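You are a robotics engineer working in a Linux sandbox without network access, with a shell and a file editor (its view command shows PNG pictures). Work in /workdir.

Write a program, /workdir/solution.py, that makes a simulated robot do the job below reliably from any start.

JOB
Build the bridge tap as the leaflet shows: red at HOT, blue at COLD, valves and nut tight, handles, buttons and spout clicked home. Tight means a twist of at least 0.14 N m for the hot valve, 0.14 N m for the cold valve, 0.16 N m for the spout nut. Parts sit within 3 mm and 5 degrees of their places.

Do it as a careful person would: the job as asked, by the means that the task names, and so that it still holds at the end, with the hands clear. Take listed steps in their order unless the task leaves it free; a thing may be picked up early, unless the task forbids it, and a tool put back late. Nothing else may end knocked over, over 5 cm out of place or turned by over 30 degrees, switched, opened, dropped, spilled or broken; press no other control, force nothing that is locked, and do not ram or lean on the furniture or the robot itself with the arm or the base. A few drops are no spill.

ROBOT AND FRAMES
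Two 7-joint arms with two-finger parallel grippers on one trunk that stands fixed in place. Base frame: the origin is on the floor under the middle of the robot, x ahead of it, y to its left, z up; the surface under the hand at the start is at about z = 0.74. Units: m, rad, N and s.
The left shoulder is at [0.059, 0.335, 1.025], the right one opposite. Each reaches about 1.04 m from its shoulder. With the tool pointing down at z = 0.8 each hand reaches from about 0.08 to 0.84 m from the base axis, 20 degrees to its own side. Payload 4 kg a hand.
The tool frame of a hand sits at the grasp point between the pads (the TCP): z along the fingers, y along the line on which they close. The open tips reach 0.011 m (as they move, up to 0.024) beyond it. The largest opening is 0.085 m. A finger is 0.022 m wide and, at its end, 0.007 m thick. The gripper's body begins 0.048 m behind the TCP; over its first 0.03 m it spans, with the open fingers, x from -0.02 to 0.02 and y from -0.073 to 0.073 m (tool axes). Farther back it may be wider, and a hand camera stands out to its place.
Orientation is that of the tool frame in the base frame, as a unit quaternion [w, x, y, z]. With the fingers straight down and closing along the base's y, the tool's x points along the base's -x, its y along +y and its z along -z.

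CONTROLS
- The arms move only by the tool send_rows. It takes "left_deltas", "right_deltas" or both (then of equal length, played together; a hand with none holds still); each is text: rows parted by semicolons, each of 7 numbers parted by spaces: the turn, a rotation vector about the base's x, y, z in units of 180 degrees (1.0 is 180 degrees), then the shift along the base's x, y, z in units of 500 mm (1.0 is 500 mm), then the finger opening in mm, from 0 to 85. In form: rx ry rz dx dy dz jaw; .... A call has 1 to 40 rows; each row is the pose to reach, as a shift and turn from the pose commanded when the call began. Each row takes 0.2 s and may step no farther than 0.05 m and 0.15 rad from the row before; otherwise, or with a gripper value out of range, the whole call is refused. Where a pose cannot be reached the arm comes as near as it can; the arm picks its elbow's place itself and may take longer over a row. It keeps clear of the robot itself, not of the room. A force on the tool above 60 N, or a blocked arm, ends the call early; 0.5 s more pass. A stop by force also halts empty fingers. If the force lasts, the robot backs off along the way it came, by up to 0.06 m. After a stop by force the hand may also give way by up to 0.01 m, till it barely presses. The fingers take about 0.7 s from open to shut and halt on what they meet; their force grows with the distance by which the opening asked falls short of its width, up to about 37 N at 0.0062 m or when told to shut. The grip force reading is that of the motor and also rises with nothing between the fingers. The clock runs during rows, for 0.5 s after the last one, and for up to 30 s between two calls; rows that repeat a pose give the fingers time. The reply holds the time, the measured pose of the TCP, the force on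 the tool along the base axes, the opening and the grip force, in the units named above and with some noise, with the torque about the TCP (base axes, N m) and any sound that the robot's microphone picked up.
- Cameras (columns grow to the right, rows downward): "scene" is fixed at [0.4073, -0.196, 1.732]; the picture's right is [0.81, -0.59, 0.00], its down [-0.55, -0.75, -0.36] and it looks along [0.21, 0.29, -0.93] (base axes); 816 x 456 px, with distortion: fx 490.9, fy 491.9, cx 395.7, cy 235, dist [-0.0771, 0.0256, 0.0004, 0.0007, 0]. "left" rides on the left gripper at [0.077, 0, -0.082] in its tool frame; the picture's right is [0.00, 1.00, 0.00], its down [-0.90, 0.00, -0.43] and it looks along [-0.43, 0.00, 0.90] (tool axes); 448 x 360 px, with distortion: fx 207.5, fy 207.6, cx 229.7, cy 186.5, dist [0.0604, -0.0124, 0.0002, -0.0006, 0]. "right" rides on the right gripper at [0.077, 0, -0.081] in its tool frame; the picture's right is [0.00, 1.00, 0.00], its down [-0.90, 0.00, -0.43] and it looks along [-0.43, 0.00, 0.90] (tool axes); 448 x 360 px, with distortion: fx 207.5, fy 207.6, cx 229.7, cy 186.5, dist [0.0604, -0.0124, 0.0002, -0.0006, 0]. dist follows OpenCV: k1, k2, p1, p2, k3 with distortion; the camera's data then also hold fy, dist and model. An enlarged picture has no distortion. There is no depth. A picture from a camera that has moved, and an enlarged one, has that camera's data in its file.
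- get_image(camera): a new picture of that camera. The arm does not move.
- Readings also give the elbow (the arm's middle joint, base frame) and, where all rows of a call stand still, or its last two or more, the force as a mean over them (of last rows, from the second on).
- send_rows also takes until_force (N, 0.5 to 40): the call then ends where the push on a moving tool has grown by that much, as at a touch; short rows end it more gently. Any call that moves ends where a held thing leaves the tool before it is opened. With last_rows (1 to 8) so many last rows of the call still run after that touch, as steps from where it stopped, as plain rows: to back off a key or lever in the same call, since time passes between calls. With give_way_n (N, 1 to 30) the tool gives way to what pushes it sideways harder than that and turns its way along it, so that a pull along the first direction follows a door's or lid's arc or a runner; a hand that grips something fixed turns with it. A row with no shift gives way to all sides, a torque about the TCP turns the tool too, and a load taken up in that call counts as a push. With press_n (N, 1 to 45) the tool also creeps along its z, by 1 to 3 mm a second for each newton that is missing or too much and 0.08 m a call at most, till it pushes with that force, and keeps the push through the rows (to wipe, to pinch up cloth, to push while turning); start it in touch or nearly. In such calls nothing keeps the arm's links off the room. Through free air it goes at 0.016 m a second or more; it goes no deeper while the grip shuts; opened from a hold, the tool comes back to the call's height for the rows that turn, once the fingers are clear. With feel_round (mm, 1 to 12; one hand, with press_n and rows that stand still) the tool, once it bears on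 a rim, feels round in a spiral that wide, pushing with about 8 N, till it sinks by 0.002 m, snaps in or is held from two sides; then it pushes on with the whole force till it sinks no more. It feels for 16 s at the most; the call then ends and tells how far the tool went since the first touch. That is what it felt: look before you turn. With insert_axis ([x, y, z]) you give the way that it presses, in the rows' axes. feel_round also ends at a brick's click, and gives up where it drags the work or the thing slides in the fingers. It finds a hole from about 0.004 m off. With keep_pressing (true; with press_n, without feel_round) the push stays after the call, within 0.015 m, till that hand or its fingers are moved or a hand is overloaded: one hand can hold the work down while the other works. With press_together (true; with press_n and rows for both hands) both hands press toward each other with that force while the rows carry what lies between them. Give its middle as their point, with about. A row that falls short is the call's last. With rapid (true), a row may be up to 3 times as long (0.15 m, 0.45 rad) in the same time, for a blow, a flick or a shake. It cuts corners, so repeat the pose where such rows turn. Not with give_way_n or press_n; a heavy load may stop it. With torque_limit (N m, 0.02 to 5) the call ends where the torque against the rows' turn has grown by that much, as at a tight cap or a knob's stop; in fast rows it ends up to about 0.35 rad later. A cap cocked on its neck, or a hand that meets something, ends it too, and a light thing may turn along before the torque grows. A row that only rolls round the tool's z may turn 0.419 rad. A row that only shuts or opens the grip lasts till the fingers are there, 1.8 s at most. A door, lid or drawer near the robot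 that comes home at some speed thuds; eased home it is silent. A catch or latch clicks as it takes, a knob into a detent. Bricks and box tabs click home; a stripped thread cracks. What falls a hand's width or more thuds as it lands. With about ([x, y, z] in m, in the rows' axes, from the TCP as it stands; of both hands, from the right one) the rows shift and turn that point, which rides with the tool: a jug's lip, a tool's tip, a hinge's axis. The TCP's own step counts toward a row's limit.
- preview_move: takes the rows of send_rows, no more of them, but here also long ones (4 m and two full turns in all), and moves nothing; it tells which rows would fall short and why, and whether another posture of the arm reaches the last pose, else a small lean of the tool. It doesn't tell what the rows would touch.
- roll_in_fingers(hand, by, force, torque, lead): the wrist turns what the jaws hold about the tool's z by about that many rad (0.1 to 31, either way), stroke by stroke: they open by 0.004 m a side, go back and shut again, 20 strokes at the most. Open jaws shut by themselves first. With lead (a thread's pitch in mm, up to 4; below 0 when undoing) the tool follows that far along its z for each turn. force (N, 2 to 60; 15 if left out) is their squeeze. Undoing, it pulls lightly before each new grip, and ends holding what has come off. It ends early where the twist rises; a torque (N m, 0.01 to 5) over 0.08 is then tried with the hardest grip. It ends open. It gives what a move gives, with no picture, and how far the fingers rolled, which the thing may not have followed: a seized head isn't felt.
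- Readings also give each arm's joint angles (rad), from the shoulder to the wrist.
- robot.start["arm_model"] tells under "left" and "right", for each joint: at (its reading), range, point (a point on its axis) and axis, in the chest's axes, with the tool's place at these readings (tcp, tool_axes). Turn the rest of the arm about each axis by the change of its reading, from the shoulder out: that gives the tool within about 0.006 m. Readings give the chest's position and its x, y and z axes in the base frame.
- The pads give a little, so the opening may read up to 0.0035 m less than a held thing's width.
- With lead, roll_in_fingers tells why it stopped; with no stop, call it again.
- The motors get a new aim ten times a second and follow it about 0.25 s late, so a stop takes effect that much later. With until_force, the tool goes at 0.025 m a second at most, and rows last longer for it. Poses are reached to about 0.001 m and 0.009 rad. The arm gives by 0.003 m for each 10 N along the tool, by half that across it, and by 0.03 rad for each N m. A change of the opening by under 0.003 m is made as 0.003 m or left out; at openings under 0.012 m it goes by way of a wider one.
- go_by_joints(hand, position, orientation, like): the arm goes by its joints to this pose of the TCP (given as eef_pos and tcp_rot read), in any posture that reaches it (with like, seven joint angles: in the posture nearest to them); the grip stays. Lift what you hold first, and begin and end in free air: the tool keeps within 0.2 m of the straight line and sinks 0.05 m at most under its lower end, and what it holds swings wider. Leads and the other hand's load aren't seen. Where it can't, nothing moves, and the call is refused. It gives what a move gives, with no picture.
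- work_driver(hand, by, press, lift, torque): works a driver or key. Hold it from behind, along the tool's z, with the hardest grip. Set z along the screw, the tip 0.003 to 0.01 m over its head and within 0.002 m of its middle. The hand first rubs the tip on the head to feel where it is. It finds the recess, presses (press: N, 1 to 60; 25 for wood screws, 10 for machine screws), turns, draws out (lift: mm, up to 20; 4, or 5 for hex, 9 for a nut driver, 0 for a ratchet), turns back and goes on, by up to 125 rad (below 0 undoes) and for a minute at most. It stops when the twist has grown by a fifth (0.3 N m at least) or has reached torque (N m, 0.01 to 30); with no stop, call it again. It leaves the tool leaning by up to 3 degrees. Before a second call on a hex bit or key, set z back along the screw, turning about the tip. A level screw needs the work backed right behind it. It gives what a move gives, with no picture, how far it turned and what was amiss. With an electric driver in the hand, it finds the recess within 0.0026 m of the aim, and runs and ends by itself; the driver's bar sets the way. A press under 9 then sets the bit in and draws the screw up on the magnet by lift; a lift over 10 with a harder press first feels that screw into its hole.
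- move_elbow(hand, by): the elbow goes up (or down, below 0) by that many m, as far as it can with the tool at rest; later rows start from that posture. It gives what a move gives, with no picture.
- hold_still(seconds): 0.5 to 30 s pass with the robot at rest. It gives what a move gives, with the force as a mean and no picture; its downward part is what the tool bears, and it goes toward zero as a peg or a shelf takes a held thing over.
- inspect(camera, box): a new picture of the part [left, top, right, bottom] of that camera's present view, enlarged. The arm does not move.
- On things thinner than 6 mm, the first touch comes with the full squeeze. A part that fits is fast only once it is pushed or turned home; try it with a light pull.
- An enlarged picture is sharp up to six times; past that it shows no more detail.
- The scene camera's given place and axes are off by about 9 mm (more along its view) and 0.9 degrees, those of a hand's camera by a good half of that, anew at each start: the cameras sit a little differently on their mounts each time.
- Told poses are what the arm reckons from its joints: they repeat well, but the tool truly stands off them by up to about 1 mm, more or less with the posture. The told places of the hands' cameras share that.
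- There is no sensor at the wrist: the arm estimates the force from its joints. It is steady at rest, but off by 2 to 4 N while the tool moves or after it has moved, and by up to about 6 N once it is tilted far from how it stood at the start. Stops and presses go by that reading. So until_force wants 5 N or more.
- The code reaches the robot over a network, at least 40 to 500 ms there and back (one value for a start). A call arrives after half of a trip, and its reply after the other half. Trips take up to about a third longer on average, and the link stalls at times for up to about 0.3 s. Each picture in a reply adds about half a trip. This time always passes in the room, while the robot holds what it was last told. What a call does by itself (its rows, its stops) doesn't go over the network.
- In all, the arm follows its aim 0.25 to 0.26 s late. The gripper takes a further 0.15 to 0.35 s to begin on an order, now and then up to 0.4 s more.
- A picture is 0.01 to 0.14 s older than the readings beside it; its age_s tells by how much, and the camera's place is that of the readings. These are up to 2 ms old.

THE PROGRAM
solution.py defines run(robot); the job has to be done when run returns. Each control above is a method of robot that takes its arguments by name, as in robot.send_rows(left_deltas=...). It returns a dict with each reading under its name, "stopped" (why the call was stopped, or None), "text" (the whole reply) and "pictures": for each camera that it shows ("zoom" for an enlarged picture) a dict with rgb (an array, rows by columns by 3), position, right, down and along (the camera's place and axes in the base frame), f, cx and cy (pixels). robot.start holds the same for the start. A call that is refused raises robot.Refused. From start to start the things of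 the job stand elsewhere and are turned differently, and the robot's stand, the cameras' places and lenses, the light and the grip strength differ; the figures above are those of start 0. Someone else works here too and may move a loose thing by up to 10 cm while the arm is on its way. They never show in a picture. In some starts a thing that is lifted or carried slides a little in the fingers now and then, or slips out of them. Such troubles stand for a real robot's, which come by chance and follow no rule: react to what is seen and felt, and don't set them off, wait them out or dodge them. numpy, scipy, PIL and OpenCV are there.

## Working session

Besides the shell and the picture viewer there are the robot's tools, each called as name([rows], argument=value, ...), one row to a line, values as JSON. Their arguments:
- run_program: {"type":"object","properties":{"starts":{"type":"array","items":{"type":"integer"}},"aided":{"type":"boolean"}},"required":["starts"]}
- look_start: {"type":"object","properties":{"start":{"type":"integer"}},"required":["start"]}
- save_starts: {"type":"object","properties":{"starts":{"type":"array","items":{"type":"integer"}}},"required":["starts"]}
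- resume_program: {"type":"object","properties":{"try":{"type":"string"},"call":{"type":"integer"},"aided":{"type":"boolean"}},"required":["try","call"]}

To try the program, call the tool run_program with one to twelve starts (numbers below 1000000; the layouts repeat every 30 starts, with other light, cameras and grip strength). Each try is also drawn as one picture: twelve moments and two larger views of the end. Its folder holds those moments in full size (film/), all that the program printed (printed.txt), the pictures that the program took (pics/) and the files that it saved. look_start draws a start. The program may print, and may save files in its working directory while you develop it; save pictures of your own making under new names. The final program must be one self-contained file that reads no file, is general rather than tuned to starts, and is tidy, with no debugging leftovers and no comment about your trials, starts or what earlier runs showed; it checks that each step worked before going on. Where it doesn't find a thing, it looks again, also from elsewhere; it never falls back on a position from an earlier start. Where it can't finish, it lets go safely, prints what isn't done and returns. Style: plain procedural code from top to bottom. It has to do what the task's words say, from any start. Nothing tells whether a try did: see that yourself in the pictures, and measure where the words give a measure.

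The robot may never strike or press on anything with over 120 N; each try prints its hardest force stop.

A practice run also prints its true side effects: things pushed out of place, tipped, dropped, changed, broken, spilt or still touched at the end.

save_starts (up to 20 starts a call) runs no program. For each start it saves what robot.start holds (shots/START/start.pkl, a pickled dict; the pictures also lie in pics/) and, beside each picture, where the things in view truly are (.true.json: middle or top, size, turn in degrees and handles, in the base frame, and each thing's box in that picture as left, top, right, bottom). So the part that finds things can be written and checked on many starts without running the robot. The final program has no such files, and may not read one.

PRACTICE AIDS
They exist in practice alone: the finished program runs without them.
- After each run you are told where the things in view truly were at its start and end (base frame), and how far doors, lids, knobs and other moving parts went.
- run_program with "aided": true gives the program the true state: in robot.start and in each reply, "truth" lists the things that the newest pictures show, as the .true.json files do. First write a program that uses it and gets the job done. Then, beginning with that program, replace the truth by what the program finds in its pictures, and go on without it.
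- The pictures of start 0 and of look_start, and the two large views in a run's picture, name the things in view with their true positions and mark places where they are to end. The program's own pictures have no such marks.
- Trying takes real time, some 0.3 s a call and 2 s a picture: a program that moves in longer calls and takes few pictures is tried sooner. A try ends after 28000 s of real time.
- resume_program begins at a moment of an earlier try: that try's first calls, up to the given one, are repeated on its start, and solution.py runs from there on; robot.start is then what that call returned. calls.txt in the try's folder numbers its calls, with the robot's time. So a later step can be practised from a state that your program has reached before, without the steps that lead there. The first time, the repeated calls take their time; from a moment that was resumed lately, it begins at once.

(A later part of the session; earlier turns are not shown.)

View /workdir/pics/a.png

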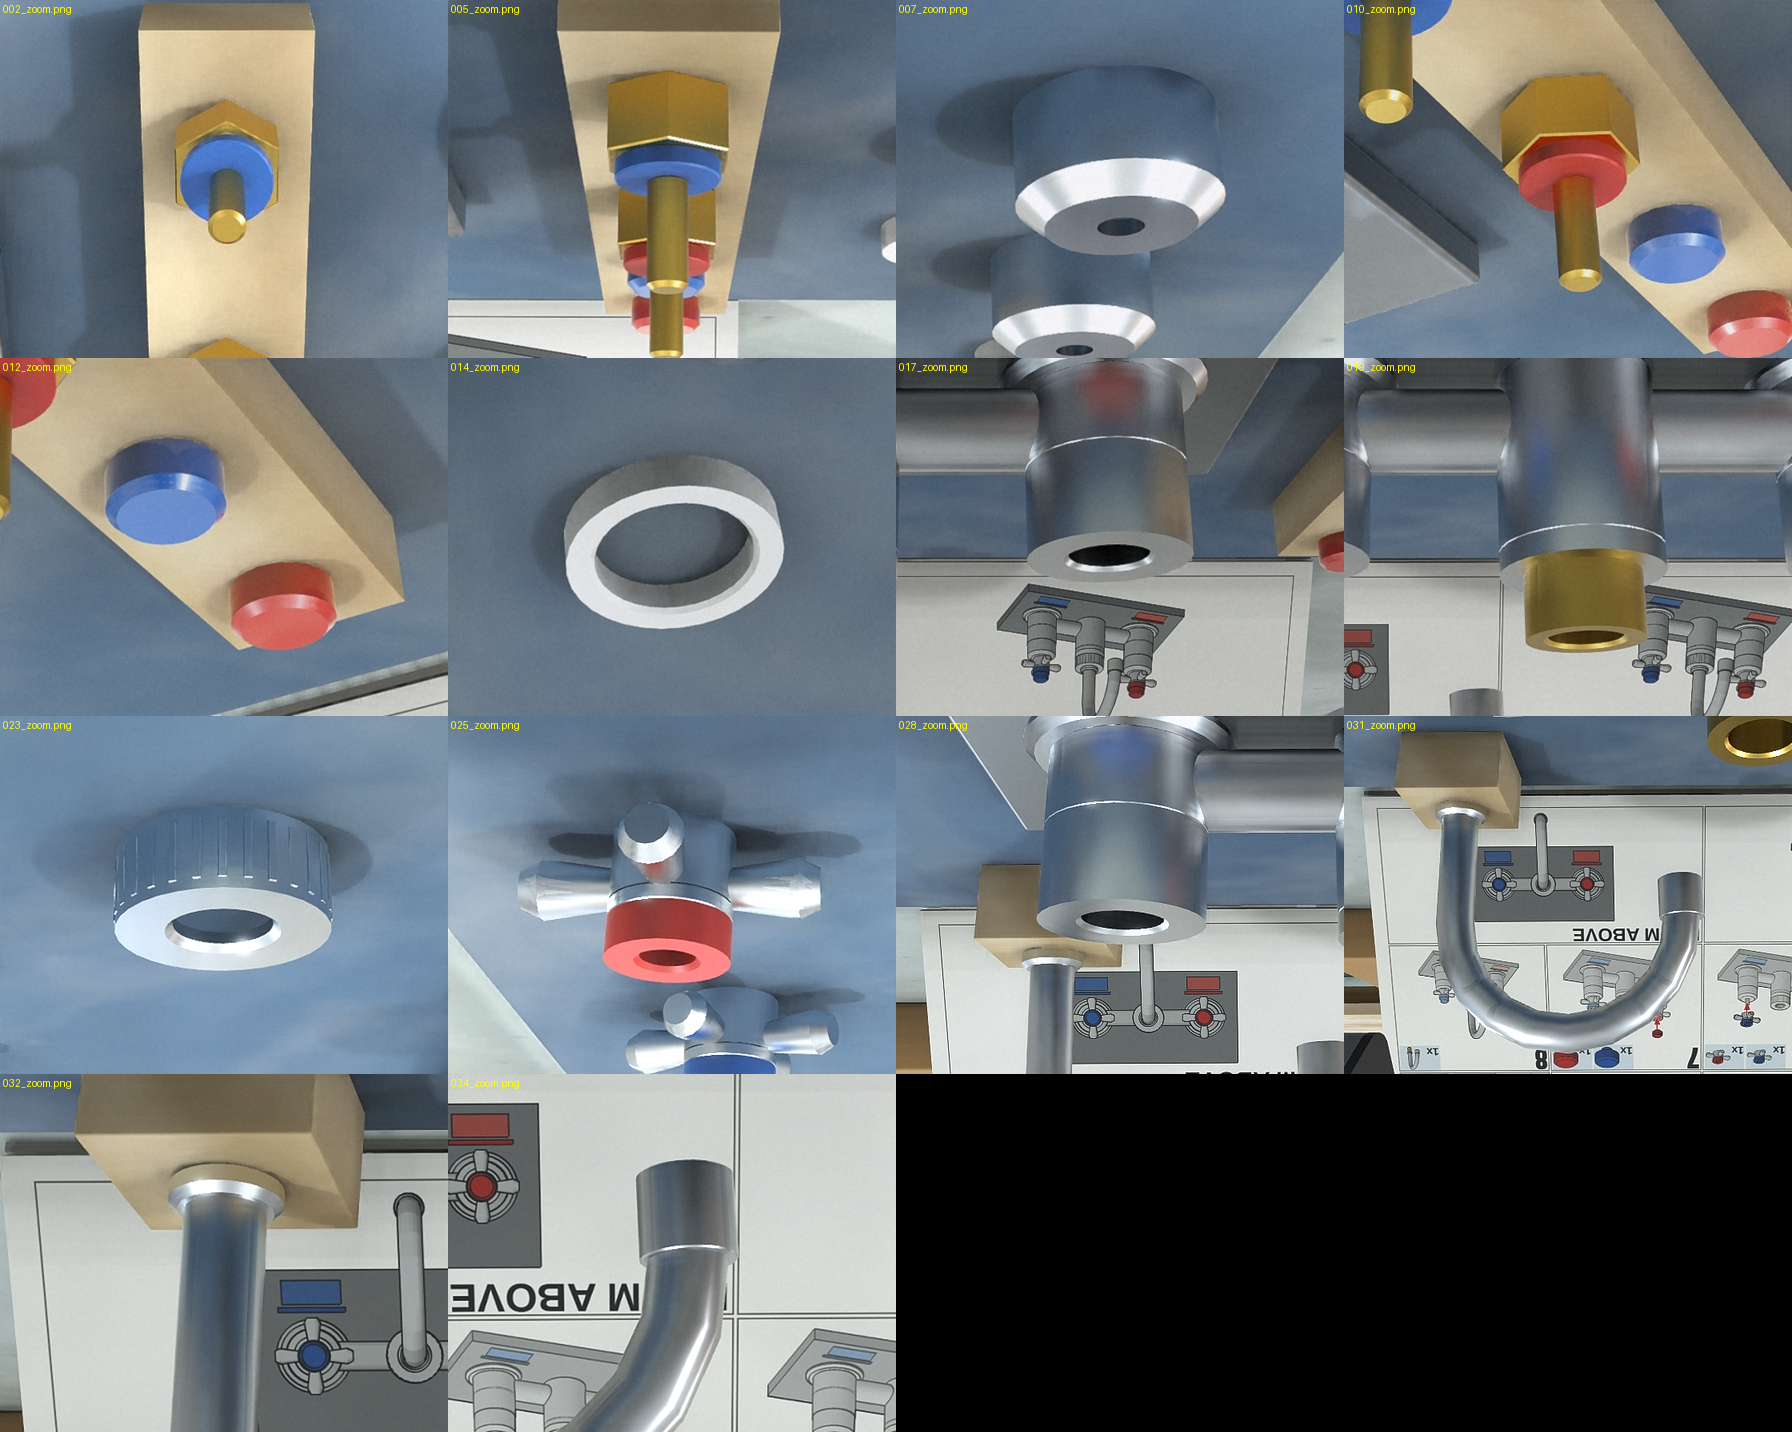

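```bash
cd /workdir; python3 - <<'EOF'
import pickle,numpy as np
for s in (0,1,5):
    d=pickle.load(open(f'shots/{s}/start.pkl','rb'))
    for h in ('left','right'):
        m=d['arm_model'][h]; P=np.array(m['point'])
        T=np.array(m['tool_axes']); c=d['pictures'][h]
        tcp=np.array(m['tcp'])+d['chest position']
        C=np.array([c['right'],c['down'],c['along']])
        print(s,h,P[1],np.linalg.norm(P[3]-P[1]).round(4),np.linalg.norm(P[5]-P[3]).round(4),np.linalg.norm(P[5]-m['tcp']).round(4), (T@(c['position']-tcp)).round(4), (C@T.T).round(4).tolist())
EOF
cat > dev/lib0.py <<'EOF'
import numpy as np, pickle
from scipy.spatial.transform import Rotation as Rot
DOWN = np.diag([-1.0, 1.0, -1.0])
S = {}
LOG = []
def Rz(a): return Rot.from_rotvec([0,0,a]).as_matrix()
def Ry(a): return Rot.from_rotvec([0,a,0]).as_matrix()
def ori(yaw=0,lean=0): return Rz(yaw)@Ry(-lean)@DOWN
def note(r):
    if 'left_eef_pos' in r or 'right_eef_pos' in r:
        S.update(r)
    return r
def pose(h):
    q = S[h+'_tcp_rot']
    return np.array(S[h+'_eef_pos']), Rot.from_quat([q[1],q[2],q[3],q[0]]).as_matrix()
JAW = {'left':85.0,'right':85.0}
def init(robot):
    note(robot.start)
def brief(h,r,tag=''):
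    extra={k:v for k,v in r.items() if not k.startswith(('left_','right_','chest')) and k not in ('text','pictures','truth','clock') and 'joints allow' not in k and v is not None}
    print(tag,r.get('clock'),h,r[h+'_eef_pos'],r[h+'_tcp_rot'],'F',r[h+'_force'],'T',r[h+'_wrist_torque'],'w',r[h+'_grip_width'],r[h+'_grip_force'],'q',r[h+'_joint angles'],extra)
def rows(robot,h,dp,rv,jaw=None,step=0.04,rstep=0.14,hold=0,**kw):
    if jaw is not None: JAW[h]=jaw
    dp=np.array(dp,float); rv=np.array(rv,float)
    n = int(max(1,np.ceil(np.linalg.norm(dp)/step),np.ceil(np.linalg.norm(rv)/rstep)))
    out=[]
    for k in list(range(1,n+1))+[n]*hold:
        out.append(' '.join('%.6f'%v for v in list(rv*k/n/np.pi)+list(dp*k/n/0.5))+' %.2f'%JAW[h])
    return note(robot.send_rows(**{h+'_deltas':'; '.join(out)}, **kw))
def move(robot, h, p, R=None, jaw=None, **kw):
    p0,R0 = pose(h)
    if R is None: R = R0
    return rows(robot,h,np.array(p)-p0,Rot.from_matrix(R@R0.T).as_rotvec(),jaw,**kw)
def cam_nom(h):
    p,R = pose(h)
    return p+R@np.array([0.077,0,-0.082]), R@np.array([0,1.,0]), R@np.array([-0.9025,0,-0.4308]), R@np.array([-0.4308,0,0.9025])
def zoom(robot,h,P,rad,tag=''):
    c,r,d,a = cam_nom(h)
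    v=np.array(P)-c; z=v@a
    x,y=v@r/z,v@d/z
    k=1+0.0604*(x*x+y*y)
    u=229.7+207.5*x*k; w=186.5+207.5*y*k
    s=207.5*rad/z
    box=[int(max(0,u-s*1.244)),int(max(0,w-s)),int(min(448,u+s*1.244)),int(min(360,w+s))]
    r=robot.inspect(camera=h,box=box)
    LOG.append(dict(tag=tag,hand=h,pic=r['pictures']['zoom'],box=box,state={k:v for k,v in S.items() if k.startswith(h)}))
    return r
def save():
    pickle.dump(LOG,open('log.pkl','wb'))
EOF
cat dev/lib0.py > solution.py; cat >> solution.py <<'EOF'
def run(robot):
    init(robot)
    move(robot,'right',[0.38,-0.42,1.05],DOWN)
    for h,s in (('left',1),('right',-1)):
        C=[0.675,0.04*s,0.82]
        for p,yaw,lean in [([0.60,0.1*s,1.0],0,0),([0.66,0.05*s,0.92],0,0),([0.66,0.05*s,0.92],0.8,0),([0.66,0.05*s,0.92],1.6,0),([0.66,0.05*s,0.92],2.4,0),([0.66,0.05*s,0.92],3.1,0),([0.64,0.07*s,0.97],3.1,0),([0.64,0.07*s,0.97],1.6,0),
                           ([0.66,0.05*s,0.92],0,0),([0.64,0.13*s,0.90],0,0),([0.63,0.0,0.90],0,0),([0.63,0.04*s,0.90],0,0.35),([0.58,0.04*s,0.88],0,0.7),([0.64,0.04*s,0.90],-0.6*s,0.35)]:
            r=move(robot,h,p,ori(yaw,lean),hold=1); brief(h,r,str((p,yaw,lean)))
            zoom(robot,h,C,0.065,'cal')
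        r=move(robot,h,[0.45,0.15*s,0.92],DOWN)
        for jaw in (85,42,22,0):
            r=rows(robot,h,[0,0,0],[0,0,0],jaw,hold=3); brief(h,r,'jaw')
            p,R=pose(h)
            zoom(robot,h,p+R@[0,0,0.01],0.05 if jaw>50 else 0.03,'finger')
        r=move(robot,h,[0.38,0.42*s,1.05],DOWN,85)
    save()
EOF
```

```text
0 left [0.0588 0.3352 0.    ] 0.4208 0.3145 0.3095 [ 0.0771 -0.     -0.0816] [[-0.0001, 1.0, -0.0008], [-0.9026, -0.0005, -0.4305], [-0.4305, 0.0007, 0.9026]]
0 right [ 0.0599 -0.3354  0.    ] 0.4208 0.3144 0.3095 [ 0.0773  0.0012 -0.0814] [[0.0, 1.0, -0.0009], [-0.9028, -0.0004, -0.4302], [-0.4301, 0.0008, 0.9028]]
1 left [0.0592 0.3353 0.    ] 0.4207 0.3144 0.3095 [ 0.0772 -0.0001 -0.0816] [[-0.0008, 1.0, -0.001], [-0.9031, -0.0012, -0.4295], [-0.4295, 0.0005, 0.9031]]
1 right [ 0.0594 -0.3353  0.    ] 0.4208 0.3144 0.3095 [ 0.0766  0.0014 -0.0816] [[-0.0011, 1.0, -0.001], [-0.9032, -0.0015, -0.4293], [-0.4293, 0.0004, 0.9032]]
5 left [0.057  0.3344 0.    ] 0.4208 0.3144 0.3095 [ 0.0768  0.0004 -0.0817] [[-0.0006, 1.0, 0.0026], [-0.9023, 0.0006, -0.4309], [-0.431, -0.0026, 0.9025]]
5 right [ 0.06   -0.3354  0.    ] 0.4209 0.3144 0.3095 [ 0.0757  0.0009 -0.0814] [[-0.0005, 1.0, 0.0025], [-0.9024, 0.0006, -0.431], [-0.431, -0.0026, 0.9024]]
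```

run_program(starts=[5])

```text
start 5: the program ran to its end; ended at 98 s after 77 calls; force stops 0; side effects: none; picture: runs/006_start5/film.png
truly, at the start (base frame, m): valve shroud middle [0.595, 0.27, 0.763], turned -90.0 degrees; valve shroud middle [0.675, 0.27, 0.763], turned -90.0 degrees; bearing ring middle [0.755, 0.27, 0.755], turned -90.0 degrees; hot valve middle [0.66, 0.18, 0.783], turned -90.0 degrees; hot handle middle [0.595, -0.28, 0.764], turned -90.0 degrees; hot button middle [0.765, 0.18, 0.775], turned -90.0 degrees; cold valve middle [0.595, 0.18, 0.783], turned -90.0 degrees; cold handle middle [0.695, -0.28, 0.764], turned -70.0 degrees; cold button middle [0.715, 0.18, 0.775], turned -90.0 degrees; spout nut middle [0.57, -0.185, 0.759], turned -90.0 degrees; swivel spout middle [0.82, -0.074, 0.828], turned 180.0 degrees; tap body middle [0.665, 0.0, 0.792], turned -90.0 degrees; tap board middle [0.685, 0.0, 0.761], turned -90.0 degrees
truly, at the end (base frame, m): valve shroud middle [0.595, 0.27, 0.763], turned -90.0 degrees; valve shroud middle [0.675, 0.27, 0.763], turned -90.0 degrees; bearing ring middle [0.755, 0.27, 0.755], turned -90.0 degrees; hot valve middle [0.66, 0.18, 0.783], turned -90.0 degrees; hot handle middle [0.595, -0.28, 0.764], turned -90.0 degrees; hot button middle [0.765, 0.18, 0.775], turned -90.0 degrees; cold valve middle [0.595, 0.18, 0.783], turned -90.0 degrees; cold handle middle [0.695, -0.28, 0.764], turned -70.0 degrees; cold button middle [0.715, 0.18, 0.775], turned -90.0 degrees; spout nut middle [0.57, -0.185, 0.759], turned -90.0 degrees; swivel spout middle [0.82, -0.074, 0.828], turned 180.0 degrees
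1 q [0.161, 1.363, -1.859, 0.686, 1.658, 1.909, 3.068] {'right hand out of reach, approached as far as the arm can': 'row 1 (row 1: joint 7 at its end (1 is at the shoulder); short by 0.003 m and 0.14 rad)'}
([0.64, -0.07, 0.97], 1.6, 0) 69.0 right [0.658, -0.0542, 0.9189] [0.001, -0.384, 0.923, 0.002] F [-0.8, 1.5, 0.6] T [-0.32, -0.11, 0.12] w 0.0852 0.1 q [0.155, 1.365, -1.861, 0.696, 1.655, 1.909, 3.063] {'right hand out of reach, approached as far as the arm can': 'row 1 (row 1: joint 7 at its end (1 is at the shoulder); short by 0.009 m and 0.14 rad)'}
([0.66, -0.05, 0.92], 0, 0) 71.7 right [0.6598, -0.0496, 0.9203] [0.003, -0.002, 1.0, 0.001] F [-1.2, -1.6, 0.5] T [0.17, -0.17, -0.02] w 0.0852 0.1 q [0.159, 1.325, -1.733, 0.679, 1.543, 1.857, 2.283] {}
([0.64, -0.13, 0.9], 0, 0) 73.8 right [0.64, -0.13, 0.9] [0.0, -0.002, 1.0, -0.001] F [-0.9, 0.2, -0.4] T [-0.04, -0.09, -0.02] w 0.0852 0.1 q [-0.093, 1.304, -1.637, 1.011, 1.377, 1.766, 2.199] {}
([0.63, 0.0, 0.9], 0, 0) 76.2 right [0.6305, -0.0003, 0.9] [0.0, 0.0, 1.0, -0.001] F [-1.3, -1.1, -0.7] T [0.2, -0.12, -0.04] w 0.0852 0.1 q [0.22, 1.311, -1.59, 0.73, 1.41, 1.778, 2.175] {}
([0.63, -0.04, 0.9], 0, 0.35) 78.2 right [0.6295, -0.0407, 0.9002] [0.175, 0.002, 0.984, 0.001] F [-0.8, 0.4, -0.5] T [-0.17, 0.14, 0.17] w 0.0852 0.1 q [-0.014, 1.248, -1.567, 1.356, 1.597, 1.555, 1.794] {}
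([0.58, -0.04, 0.88], 0, 0.7) 80.2 right [0.5802, -0.0392, 0.8798] [0.342, -0.002, 0.94, 0.001] F [1.3, 1.0, -1.9] T [-0.23, 0.28, 0.16] w 0.0852 0.1 q [0.002, 1.208, -1.436, 1.852, 1.932, 1.539, 1.262] {}
([0.64, -0.04, 0.9], 0.6, 0.35) 82.9 right [0.6399, -0.0397, 0.9002] [0.167, -0.29, 0.941, 0.051] F [-0.4, -0.6, -0.2] T [0.05, 0.0, 0.15] w 0.0852 0.0 q [-0.138, 1.183, -1.468, 1.365, 1.377, 1.271, 2.503] {}
jaw 86.9 right [0.4497, -0.1502, 0.9199] [-0.001, 0.001, 1.0, -0.001] F [-1.2, -0.8, 1.0] T [0.14, -0.18, 0.01] w 0.0852 0.0 q [-0.337, 0.976, -1.517, 1.73, 0.986, 1.44, 1.801] {}
jaw 89.5 right [0.4497, -0.1501, 0.9199] [-0.001, 0.001, 1.0, -0.001] F [-1.2, -0.8, 1.1] T [0.16, -0.17, 0.02] w 0.0423 0.1 q [-0.337, 0.976, -1.517, 1.73, 0.986, 1.44, 1.801] {}
jaw 92.1 right [0.4497, -0.1501, 0.9199] [-0.001, 0.001, 1.0, -0.001] F [-1.2, -0.8, 1.1] T [0.15, -0.17, 0.02] w 0.0224 0.1 q [-0.337, 0.976, -1.517, 1.73, 0.986, 1.44, 1.801] {}
jaw 94.7 right [0.4497, -0.1501, 0.9199] [-0.001, 0.001, 1.0, -0.001] F [-1.2, -0.9, 1.1] T [0.18, -0.17, 0.01] w 0.0 30.2 q [-0.337, 0.976, -1.517, 1.73, 0.986, 1.44, 1.801] {}
```

```bash
cd /workdir; cut -c1-330 runs/006_start5/printed.txt | head -26; ls runs/006_start5; python3 - <<'EOF'
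import pickle
from PIL import Image
L=pickle.load(open('/workdir/runs/006_start5/log.pkl','rb'))
m=Image.new('RGB',(448*4,360*5))
for k,l in enumerate(L[:18]+L[-2:]):
    m.paste(Image.fromarray(l['pic']['rgb']),((k%4)*448,(k//4)*360))
m.save('/workdir/pics/a.png')
print({k:v for k,v in L[0]['pic'].items() if k!='rgb'},L[0]['box'])
EOF
```

```text
([0.6, 0.1, 1.0], 0, 0) 4.9 left [0.6, 0.0997, 1.0005] [0.0, 0.002, 1.0, 0.001] F [0.1, 0.9, 2.2] T [-0.24, -0.08, -0.02] w 0.0852 0.1 q [0.042, 0.881, -0.988, 0.944, 0.702, 1.602, 2.36] {}
([0.66, 0.05, 0.92], 0, 0) 7.1 left [0.6598, 0.0506, 0.9196] [0.002, -0.003, 1.0, 0.001] F [0.6, 0.6, 1.0] T [-0.07, 0.1, 0.13] w 0.0852 0.1 q [0.208, 1.096, -0.897, 0.677, 0.771, 1.578, 2.417] {}
([0.66, 0.05, 0.92], 0.8, 0) 9.7 left [0.6596, 0.0501, 0.9199] [0.0, -0.389, 0.921, -0.003] F [0.5, -0.4, -0.1] T [-0.03, -0.05, -0.04] w 0.0852 0.0 q [0.22, 1.075, -0.81, 0.681, 0.689, 1.555, 1.649] {}
([0.66, 0.05, 0.92], 1.6, 0) 12.3 left [0.6601, 0.0499, 0.9207] [0.002, 0.717, -0.697, -0.002] F [1.0, 0.1, 0.1] T [-0.11, -0.04, -0.04] w 0.0852 0.0 q [0.257, 1.056, -0.67, 0.656, 0.569, 1.548, 0.895] {}
([0.66, 0.05, 0.92], 2.4, 0) 14.9 left [0.6601, 0.0496, 0.9197] [-0.001, 0.933, -0.361, 0.0] F [-0.2, 0.5, 0.3] T [-0.03, -0.2, 0.04] w 0.0852 0.0 q [0.281, 1.033, -0.562, 0.674, 0.478, 1.517, 0.117] {}
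([0.66, 0.05, 0.92], 3.1, 0) 17.3 left [0.6607, 0.0502, 0.9196] [0.001, 1.0, -0.024, 0.0] F [0.4, -1.2, 0.8] T [0.05, -0.04, 0.03] w 0.0852 0.0 q [0.309, 1.016, -0.436, 0.675, 0.367, 1.499, -0.529] {}
([0.64, 0.07, 0.97], 3.1, 0) 19.1 left [0.6398, 0.0706, 0.9705] [0.001, 1.0, -0.02, 0.001] F [0.3, -0.9, 0.6] T [0.08, -0.09, 0.09] w 0.0852 0.1 q [0.264, 0.911, -0.483, 0.745, 0.375, 1.545, -0.545] {}
([0.64, 0.07, 0.97], 1.6, 0) 22.7 left [0.6399, 0.0696, 0.9702] [-0.003, 0.718, -0.696, 0.002] F [-0.3, -0.8, 1.4] T [0.08, -0.14, 0.0] w 0.0852 0.0 q [0.197, 0.955, -0.742, 0.747, 0.59, 1.581, 0.864] {}
([0.66, 0.05, 0.92], 0, 0) 26.5 left [0.6603, 0.0496, 0.9193] [0.001, 0.001, 1.0, 0.001] F [-0.4, -0.7, 1.1] T [-0.04, -0.15, 0.15] w 0.0852 0.1 q [0.204, 1.112, -0.949, 0.663, 0.82, 1.599, 2.414] {}
([0.64, 0.13, 0.9], 0, 0) 28.5 left [0.6396, 0.1297, 0.8999] [-0.002, -0.001, 1.0, 0.001] F [1.0, -0.2, 1.7] T [-0.02, 0.12, 0.01] w 0.0852 0.0 q [-0.024, 1.028, -0.97, 1.009, 0.791, 1.442, 2.384] {}
([0.63, 0.0, 0.9], 0, 0) 30.9 left [0.6297, 0.0003, 0.9005] [0.001, 0.0, 1.0, 0.0] F [0.6, 0.6, 0.8] T [-0.09, -0.16, 0.11] w 0.0852 0.0 q [0.267, 1.114, -0.941, 0.74, 0.812, 1.539, 2.297] {}
([0.63, 0.04, 0.9], 0, 0.35) 32.9 left [0.6303, 0.0407, 0.8997] [0.174, 0.0, 0.985, -0.002] F [-0.2, -1.0, -1.0] T [0.13, 0.03, -0.07] w 0.0852 0.1 q [0.119, 0.876, -0.866, 1.36, 1.019, 1.049, 1.955] {}
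([0.58, 0.04, 0.88], 0, 0.7) 35.3 left [0.5802, 0.0392, 0.8804] [0.343, -0.001, 0.939, 0.0] F [0.2, 0.7, 0.2] T [-0.09, 0.07, -0.2] w 0.0852 0.1 q [0.482, 0.658, -0.374, 1.866, 1.524, 0.661, 1.124] {}
([0.64, 0.04, 0.9], -0.6, 0.35) 38.3 left [0.6395, 0.0405, 0.8991] [0.168, 0.293, 0.94, -0.051] F [0.4, -0.9, -0.2] T [-0.15, -0.1, 0.01] w 0.0852 0.2 q [-0.087, 0.983, -1.119, 1.374, 1.065, 1.011, 2.615] {}
jaw 42.4 left [0.4504, 0.1498, 0.9209] [-0.003, 0.002, 1.0, 0.0] F [-0.9, -0.3, 0.4] T [-0.04, -0.11, 0.21] w 0.0852 0.1 q [-0.262, 0.709, -1.138, 1.724, 0.691, 1.178, 2.072] {}
jaw 45.2 left [0.4504, 0.1499, 0.921] [-0.003, -0.002, 1.0, 0.0] F [-1.1, -0.3, 0.7] T [-0.08, -0.15, 0.18] w 0.0423 0.1 q [-0.26, 0.709, -1.136, 1.724, 0.689, 1.176, 2.066] {}
jaw 47.8 left [0.4504, 0.1499, 0.921] [-0.003, -0.002, 1.0, 0.0] F [-1.0, -0.3, 0.7] T [-0.07, -0.14, 0.18] w 0.0224 0.1 q [-0.26, 0.709, -1.136, 1.724, 0.689, 1.176, 2.066] {}
jaw 50.4 left [0.4504, 0.1499, 0.921] [-0.003, -0.002, 1.0, 0.0] F [-1.0, -0.2, 0.7] T [-0.08, -0.15, 0.18] w 0.0 34.3 q [-0.26, 0.709, -1.136, 1.724, 0.689, 1.176, 2.066] {}
([0.6, -0.1, 1.0], 0, 0) 57.0 right [0.6002, -0.0994, 0.9999] [-0.001, 0.0, 1.0, -0.001] F [-0.4, -0.6, 0.6] T [-0.01, -0.03, 0.0] w 0.0852 0.1 q [0.063, 0.857, -0.904, 0.944, 0.637, 1.578, 2.389] {}
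([0.66, -0.05, 0.92], 0, 0) 59.0 right [0.6598, -0.051, 0.9194] [0.0, 0.0, 1.0, -0.001] F [0.1, -1.3, 0.7] T [0.22, -0.1, -0.09] w 0.0852 0.0 q [0.222, 1.082, -0.824, 0.67, 0.705, 1.567, 2.447] {}
([0.66, -0.05, 0.92], 0.8, 0) 62.0 right [0.6602, -0.0506, 0.9209] [0.001, -0.376, 0.927, 0.003] F [-1.0, 0.0, 0.0] T [0.03, -0.16, 0.06] w 0.0852 0.1 q [0.169, 1.353, -1.834, 0.663, 1.635, 1.899, 3.061] {}
([0.66, -0.05, 0.92], 1.6, 0) 63.4 right [0.659, -0.0502, 0.9208] [0.002, -0.38, 0.925, 0.003] F [-0.7, -0.1, 0.3] T [-0.25, -0.14, -0.02] w 0.0852 0.0 q [0.169, 1.361, -1.861, 0.675, 1.662, 1.909, 3.063] {'right hand out of reach, approached as far as the arm can': 'row 1 (row 1: joint 7 at its end (1 is at the shoulder); short
([0.66, -0.05, 0.92], 2.4, 0) 64.8 right [0.6591, -0.0512, 0.92] [0.001, -0.38, 0.925, 0.002] F [-1.6, 0.5, 0.5] T [-0.16, -0.28, 0.03] w 0.0852 0.0 q [0.168, 1.361, -1.859, 0.675, 1.66, 1.909, 3.063] {'right hand out of reach, approached as far as the arm can': 'row 1 (row 1: joint 7 at its end (1 is at the shoulder); short by 
([0.66, -0.05, 0.92], 3.1, 0) 66.2 right [0.6591, -0.0523, 0.9189] [0.0, -0.38, 0.925, 0.002] F [-1.5, 1.6, 0.4] T [-0.37, -0.23, -0.02] w 0.0852 0.0 q [0.164, 1.365, -1.859, 0.682, 1.658, 1.909, 3.061] {'right hand out of reach, approached as far as the arm can': 'row 1 (row 1: joint 7 at its end (1 is at the shoulder); short b
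([0.64, -0.07, 0.97], 3.1, 0) 67.6 right [0.659, -0.0534, 0.9188] [0.0, -0.384, 0.923, 0.002] F [-0.6, 1.3, 1.0] T [-0.18, 0.05, 0.06] w 0.0852 0.1 q [0.161, 1.363, -1.859, 0.686, 1.658, 1.909, 3.068] {'right hand out of reach, approached as far as the arm can': 'row 1 (row 1: joint 7 at its end (1 is at the shoulder); short by 
([0.64, -0.07, 0.97], 1.6, 0) 69.0 right [0.658, -0.0542, 0.9189] [0.001, -0.384, 0.923, 0.002] F [-0.8, 1.5, 0.6] T [-0.32, -0.11, 0.12] w 0.0852 0.1 q [0.155, 1.365, -1.861, 0.696, 1.655, 1.909, 3.063] {'right hand out of reach, approached as far as the arm can': 'row 1 (row 1: joint 7 at its end (1 is at the shoulder); short 
calls.txt
film
film.png
log.pkl
pics
printed.txt
solution.py
{'position': array([0.5229, 0.0997, 1.0818]), 'right': array([3.6e-03, 1.0e+00, 2.0e-04]), 'down': array([ 0.9025, -0.0034,  0.4306]), 'along': array([ 0.4307, -0.0014, -0.9026]), 'f': 839.3, 'cx': 388.1, 'cy': 114.9, 'age_s': 0.049} [133, 158, 244, 247]
```

View /workdir/pics/a.png

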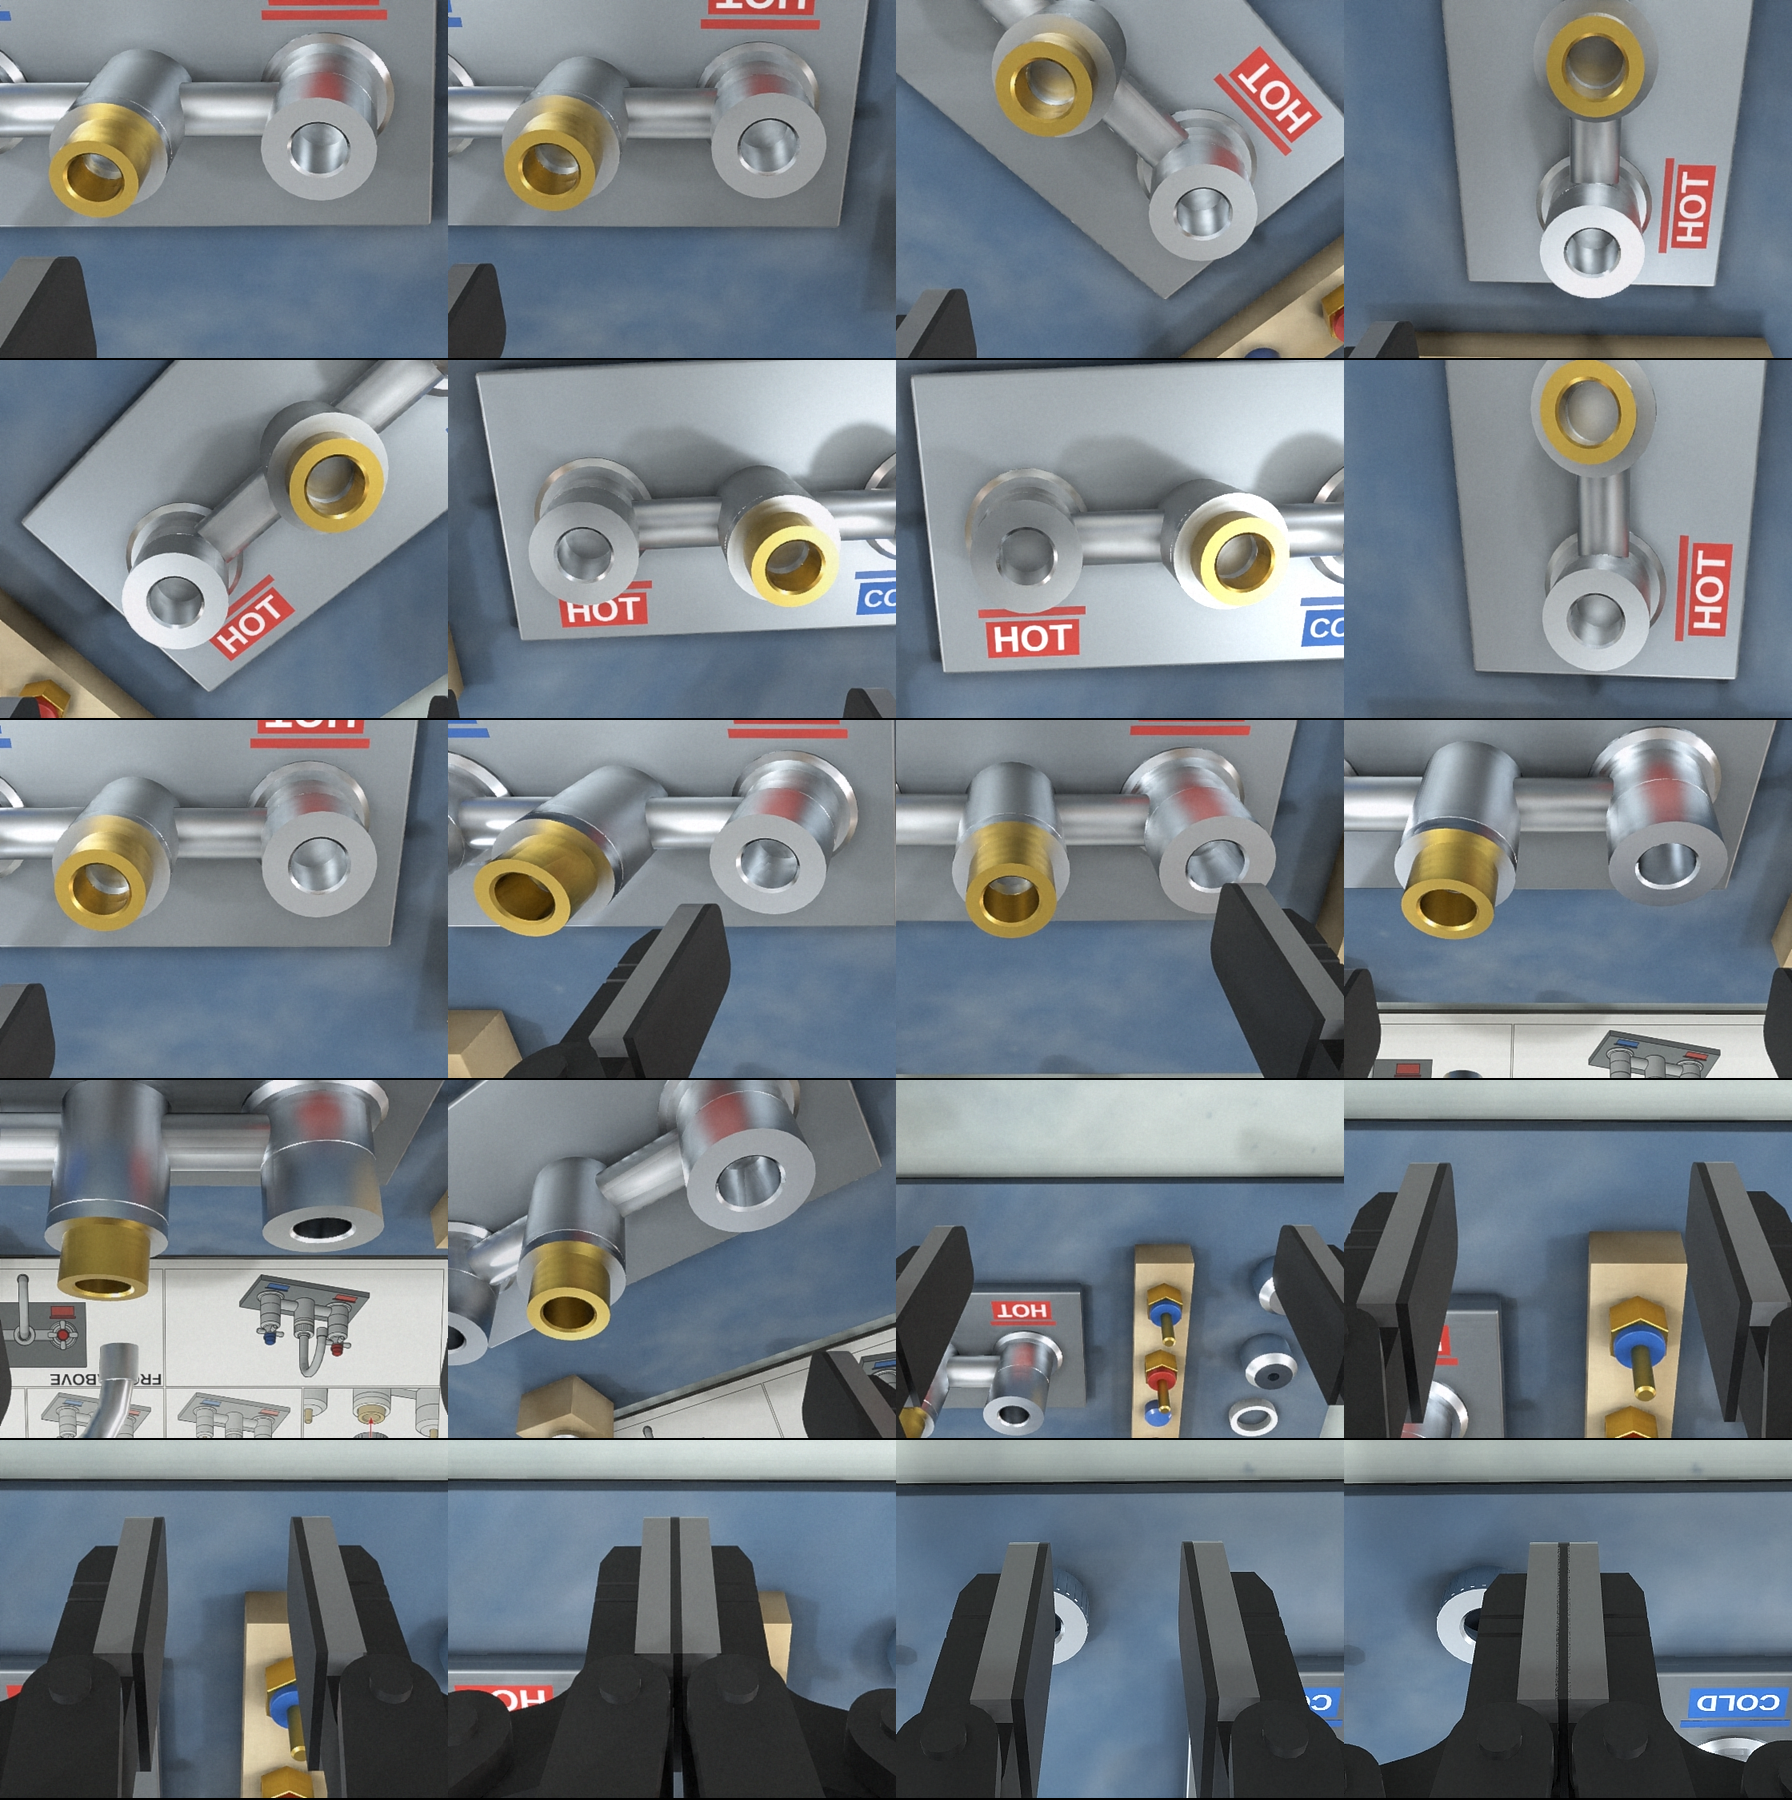

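```bash
cd /workdir; cat > dev/geo.py <<'EOF'
import numpy as np, cv2, pickle, json
from scipy.spatial.transform import Rotation as Rot
from scipy.optimize import least_squares
from scipy.ndimage import map_coordinates
from PIL import Image
def rv(v): return Rot.from_rotvec(v).as_matrix()
def mkview(pic):
    A=np.array([pic['right'],pic['down'],pic['along']],float).T
    u,_,vt=np.linalg.svd(A); A=u@vt
    img=np.sqrt(pic['rgb'].astype(np.float32)+8)
    return dict(c=np.array(pic['position'],float),A=A,f=pic['f'],pp=np.array([pic['cx'],pic['cy']]),rgb=pic['rgb'],img=cv2.GaussianBlur(img,(0,0),0.8))
def load(path):
    d=json.load(open(path+'.json')); d['rgb']=np.array(Image.open(path+'.png').convert('RGB')); return mkview(d)
def corr(v,x):
    w=dict(v); w['c']=v['c']+v['A']@x[:3]; w['A']=v['A']@rv(x[3:6]); return w
def proj(v,P):
    q=(np.asarray(P)-v['c'])@v['A']
    return q[...,:2]/q[...,2:]*v['f']+v['pp']
def ray(v,uv):
    uv=np.asarray(uv,float); q=np.concatenate([(uv-v['pp'])/v['f'],np.ones(uv.shape[:-1]+(1,))],-1); return q@v['A'].T
def onplane(v,uv,z):
    d=ray(v,uv); return v['c']+d*((z-v['c'][2])/d[...,2:])
def circle(C,r,n=90):
    a=np.arange(n)*2*np.pi/n
    return np.asarray(C)+r*np.stack([np.cos(a),np.sin(a),0*a],1), np.stack([-np.sin(a),np.cos(a),0*a],1)
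def sample(img,uv):
    return cv2.remap(img,uv[...,0].astype(np.float32),uv[...,1].astype(np.float32),cv2.INTER_LINEAR,borderMode=cv2.BORDER_REPLICATE)
def normals(v,P,T):
    uv=proj(v,P); t=proj(v,P+T*1e-4)-uv; t/=np.linalg.norm(t,axis=-1,keepdims=True)
    return uv,t,np.stack([t[...,1],-t[...,0]],-1)
def edges(v,P,T,W):
    uv,t,n=normals(v,P,T)
    s=np.arange(-W-1,W+1.01,0.5)
    prof=sum(sample(v['img'],uv[:,None]+s[None,:,None]*n[:,None]+k*t[:,None]) for k in (-1.5,0,1.5))/3
    g=np.linalg.norm(prof[:,2:]-prof[:,:-2],axis=-1); s=s[1:-1]
    pk=(g[:,1:-1]>=g[:,2:])&(g[:,1:-1]>g[:,:-2])
    sc=np.where(pk,np.minimum(g[:,1:-1],0.5)*np.exp(-0.5*(s[1:-1]/(0.6*W))**2),0)
    k=sc.argmax(1)+1; i=np.arange(len(k))
    a,b,c=g[i,k-1],g[i,k],g[i,k+1]
    off=s[k]+0.25*(a-c)/np.minimum(a-2*b+c,-1e-6)
    h,w=v['img'].shape[:2]
    ok=(sc.max(1)>0)&(b>0.08)&(uv[:,0]>3)&(uv[:,0]<w-4)&(uv[:,1]>3)&(uv[:,1]<h-4)
    return uv+off[:,None]*n,n,ok,b
def shift_search(v,P,T,R):
    uv,t,n=normals(v,P,T)
    gx=cv2.Sobel(v['img'],cv2.CV_32F,1,0,scale=1/8); gy=cv2.Sobel(v['img'],cv2.CV_32F,0,1,scale=1/8)
    d=np.stack(np.meshgrid(np.arange(-R,R+1),np.arange(-R,R+1)),-1).reshape(-1,2)
    q=uv[None]+d[:,None]
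    X,Y=sample(gx,q),sample(gy,q)
    gn=np.linalg.norm(X*n[None,:,0,None]+Y*n[None,:,1,None],axis=-1); gt=np.linalg.norm(X*t[None,:,0,None]+Y*t[None,:,1,None],axis=-1)
    s=((gn-1.5*gt).clip(0)/(gn+0.15)).mean(1)
    return d[s.argmax()],s.max()
def fit_free(v,C,r,R=40):
    """circle on plane z=C[2]: returns centre, radius, inlier pixels"""
    C=np.array(C,float)
    P,T=circle(C,r); d,s=shift_search(v,P,T,R)
    C=onplane(v,proj(v,C)+d,C[2]); x=np.array([C[0],C[1],r])
    for W in (4,3,2,2):
        P,T=circle([x[0],x[1],C[2]],x[2],180); e,n,ok,b=edges(v,P,T,W)
        f=lambda x:((proj(v,circle([x[0],x[1],C[2]],x[2],180)[0])-e)*n).sum(1)[ok]
        x=least_squares(f,x,loss='cauchy',f_scale=0.3,x_scale=1e-3).x
    res=f(x); inl=np.abs(res)<0.7
    return np.array([x[0],x[1],C[2]]),x[2],e[ok][inl],res[inl].std()
EOF
cat > dev/cal1.py <<'EOF'
import sys; sys.path.insert(0,'dev')
from geo import *
L=pickle.load(open('runs/006_start5/log.pkl','rb'))
obs={'left':[],'right':[]}
m=Image.new('RGB',(448*4,360*4))
for i,l in enumerate(L):
    if l['tag']!='cal': continue
    h=l['hand']; s=1 if h=='left' else -1
    v=mkview(l['pic']); im=v['rgb'].copy()
    for j,(C,r) in enumerate((([0.675,0,0.834],0.015),([0.675,0.075*s,0.812],0.021))):
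        c,rr,e,sd=fit_free(v,C,r,45)
        print(i,h,j,c.round(4),round(rr*1e3,2),len(e),round(sd,2))
        for p in e: cv2.circle(im,(int(round(p[0])),int(round(p[1]))),0,(0,255,0))
        if len(e)>90: obs[h].append((i,j,v,e))
    if i<16: m.paste(Image.fromarray(im),((i%4)*448,(i//4)*360))
m.save('pics/a.png')
pickle.dump(obs,open('/tmp/obs.pkl','wb'))
EOF
python3 dev/cal1.py
```

```text
0 left 0 [ 6.65e-01 -8.00e-04  8.34e-01] 15.0 178 0.21
0 left 1 [0.6657 0.0739 0.812 ] 21.07 174 0.18
1 left 0 [6.641e-01 4.000e-04 8.340e-01] 14.92 179 0.21
1 left 1 [0.6648 0.0751 0.812 ] 20.98 176 0.15
2 left 0 [ 0.6644 -0.0012  0.834 ] 14.86 180 0.19
2 left 1 [0.6651 0.0736 0.812 ] 20.96 172 0.16
3 left 0 [ 0.6658 -0.0017  0.834 ] 14.84 180 0.13
3 left 1 [0.6662 0.0732 0.812 ] 20.99 180 0.13
4 left 0 [ 0.6676 -0.0013  0.834 ] 14.77 180 0.13
4 left 1 [0.6675 0.0736 0.812 ] 20.95 171 0.17
5 left 0 [ 6.683e-01 -1.000e-04  8.340e-01] 14.84 177 0.17
5 left 1 [0.668  0.0744 0.812 ] 20.94 175 0.17
6 left 0 [6.678e-01 2.000e-04 8.340e-01] 14.84 168 0.22
6 left 1 [0.6677 0.0747 0.812 ] 20.92 147 0.22
7 left 0 [ 0.666  -0.0016  0.834 ] 14.84 158 0.17
7 left 1 [0.6666 0.0733 0.812 ] 20.96 179 0.15
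8 left 0 [6.643e-01 2.000e-04 8.340e-01] 14.93 178 0.23
8 left 1 [0.665  0.0748 0.812 ] 20.98 178 0.16
9 left 0 [6.642e-01 1.000e-04 8.340e-01] 15.04 177 0.25
9 left 1 [0.6649 0.0747 0.812 ] 21.1 175 0.19
10 left 0 [ 6.64e-01 -1.00e-04  8.34e-01] 14.93 172 0.25
10 left 1 [0.6647 0.0746 0.812 ] 20.94 156 0.18
11 left 0 [ 0.664 -0.     0.834] 14.93 180 0.2
11 left 1 [0.6652 0.0744 0.812 ] 20.94 173 0.26
12 left 0 [0.6616 0.     0.834 ] 14.73 173 0.22
12 left 1 [0.6647 0.074  0.812 ] 20.93 176 0.23
13 left 0 [6.649e-01 5.000e-04 8.340e-01] 15.0 180 0.23
13 left 1 [0.6659 0.0749 0.812 ] 21.02 175 0.2
18 right 0 [0.6652 0.0011 0.834 ] 15.09 172 0.19
18 right 1 [ 0.6663 -0.0749  0.812 ] 21.29 177 0.16
19 right 0 [0.6661 0.0009 0.834 ] 15.25 173 0.18
19 right 1 [ 0.667 -0.076  0.812] 21.52 179 0.16
20 right 0 [0.6666 0.0011 0.834 ] 15.21 177 0.16
20 right 1 [ 0.6676 -0.0755  0.812 ] 21.52 168 0.17
21 right 0 [0.6666 0.0011 0.834 ] 15.21 176 0.15
21 right 1 [ 0.6677 -0.0755  0.812 ] 21.51 175 0.17
22 right 0 [0.6667 0.0012 0.834 ] 15.21 175 0.14
22 right 1 [ 0.6677 -0.0754  0.812 ] 21.51 167 0.17
23 right 0 [0.6666 0.0013 0.834 ] 15.21 176 0.16
23 right 1 [ 0.6676 -0.0753  0.812 ] 21.52 168 0.19
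24 right 0 [0.6667 0.0014 0.834 ] 15.21 176 0.17
24 right 1 [ 0.6678 -0.0751  0.812 ] 21.52 171 0.18
25 right 0 [0.6667 0.0014 0.834 ] 15.22 177 0.18
25 right 1 [ 0.6677 -0.0752  0.812 ] 21.53 174 0.19
26 right 0 [6.662e-01 8.000e-04 8.340e-01] 15.28 176 0.19
26 right 1 [ 0.6671 -0.0762  0.812 ] 21.55 176 0.16
27 right 0 [0.6663 0.0028 0.834 ] 15.26 180 0.15
27 right 1 [ 0.6673 -0.0739  0.812 ] 21.52 173 0.16
28 right 0 [ 0.6678 -0.      0.834 ] 15.37 172 0.19
28 right 1 [ 0.6688 -0.0777  0.812 ] 21.65 164 0.21
29 right 0 [0.6668 0.001  0.834 ] 15.26 165 0.21
29 right 1 [ 0.6682 -0.0765  0.812 ] 21.66 180 0.21
30 right 0 [0.6695 0.0019 0.834 ] 15.44 158 0.29
30 right 1 [ 0.6718 -0.0767  0.812 ] 21.92 178 0.33
31 right 0 [0.667  0.0013 0.834 ] 15.25 171 0.19
31 right 1 [ 0.6685 -0.0758  0.812 ] 21.71 178 0.25
```

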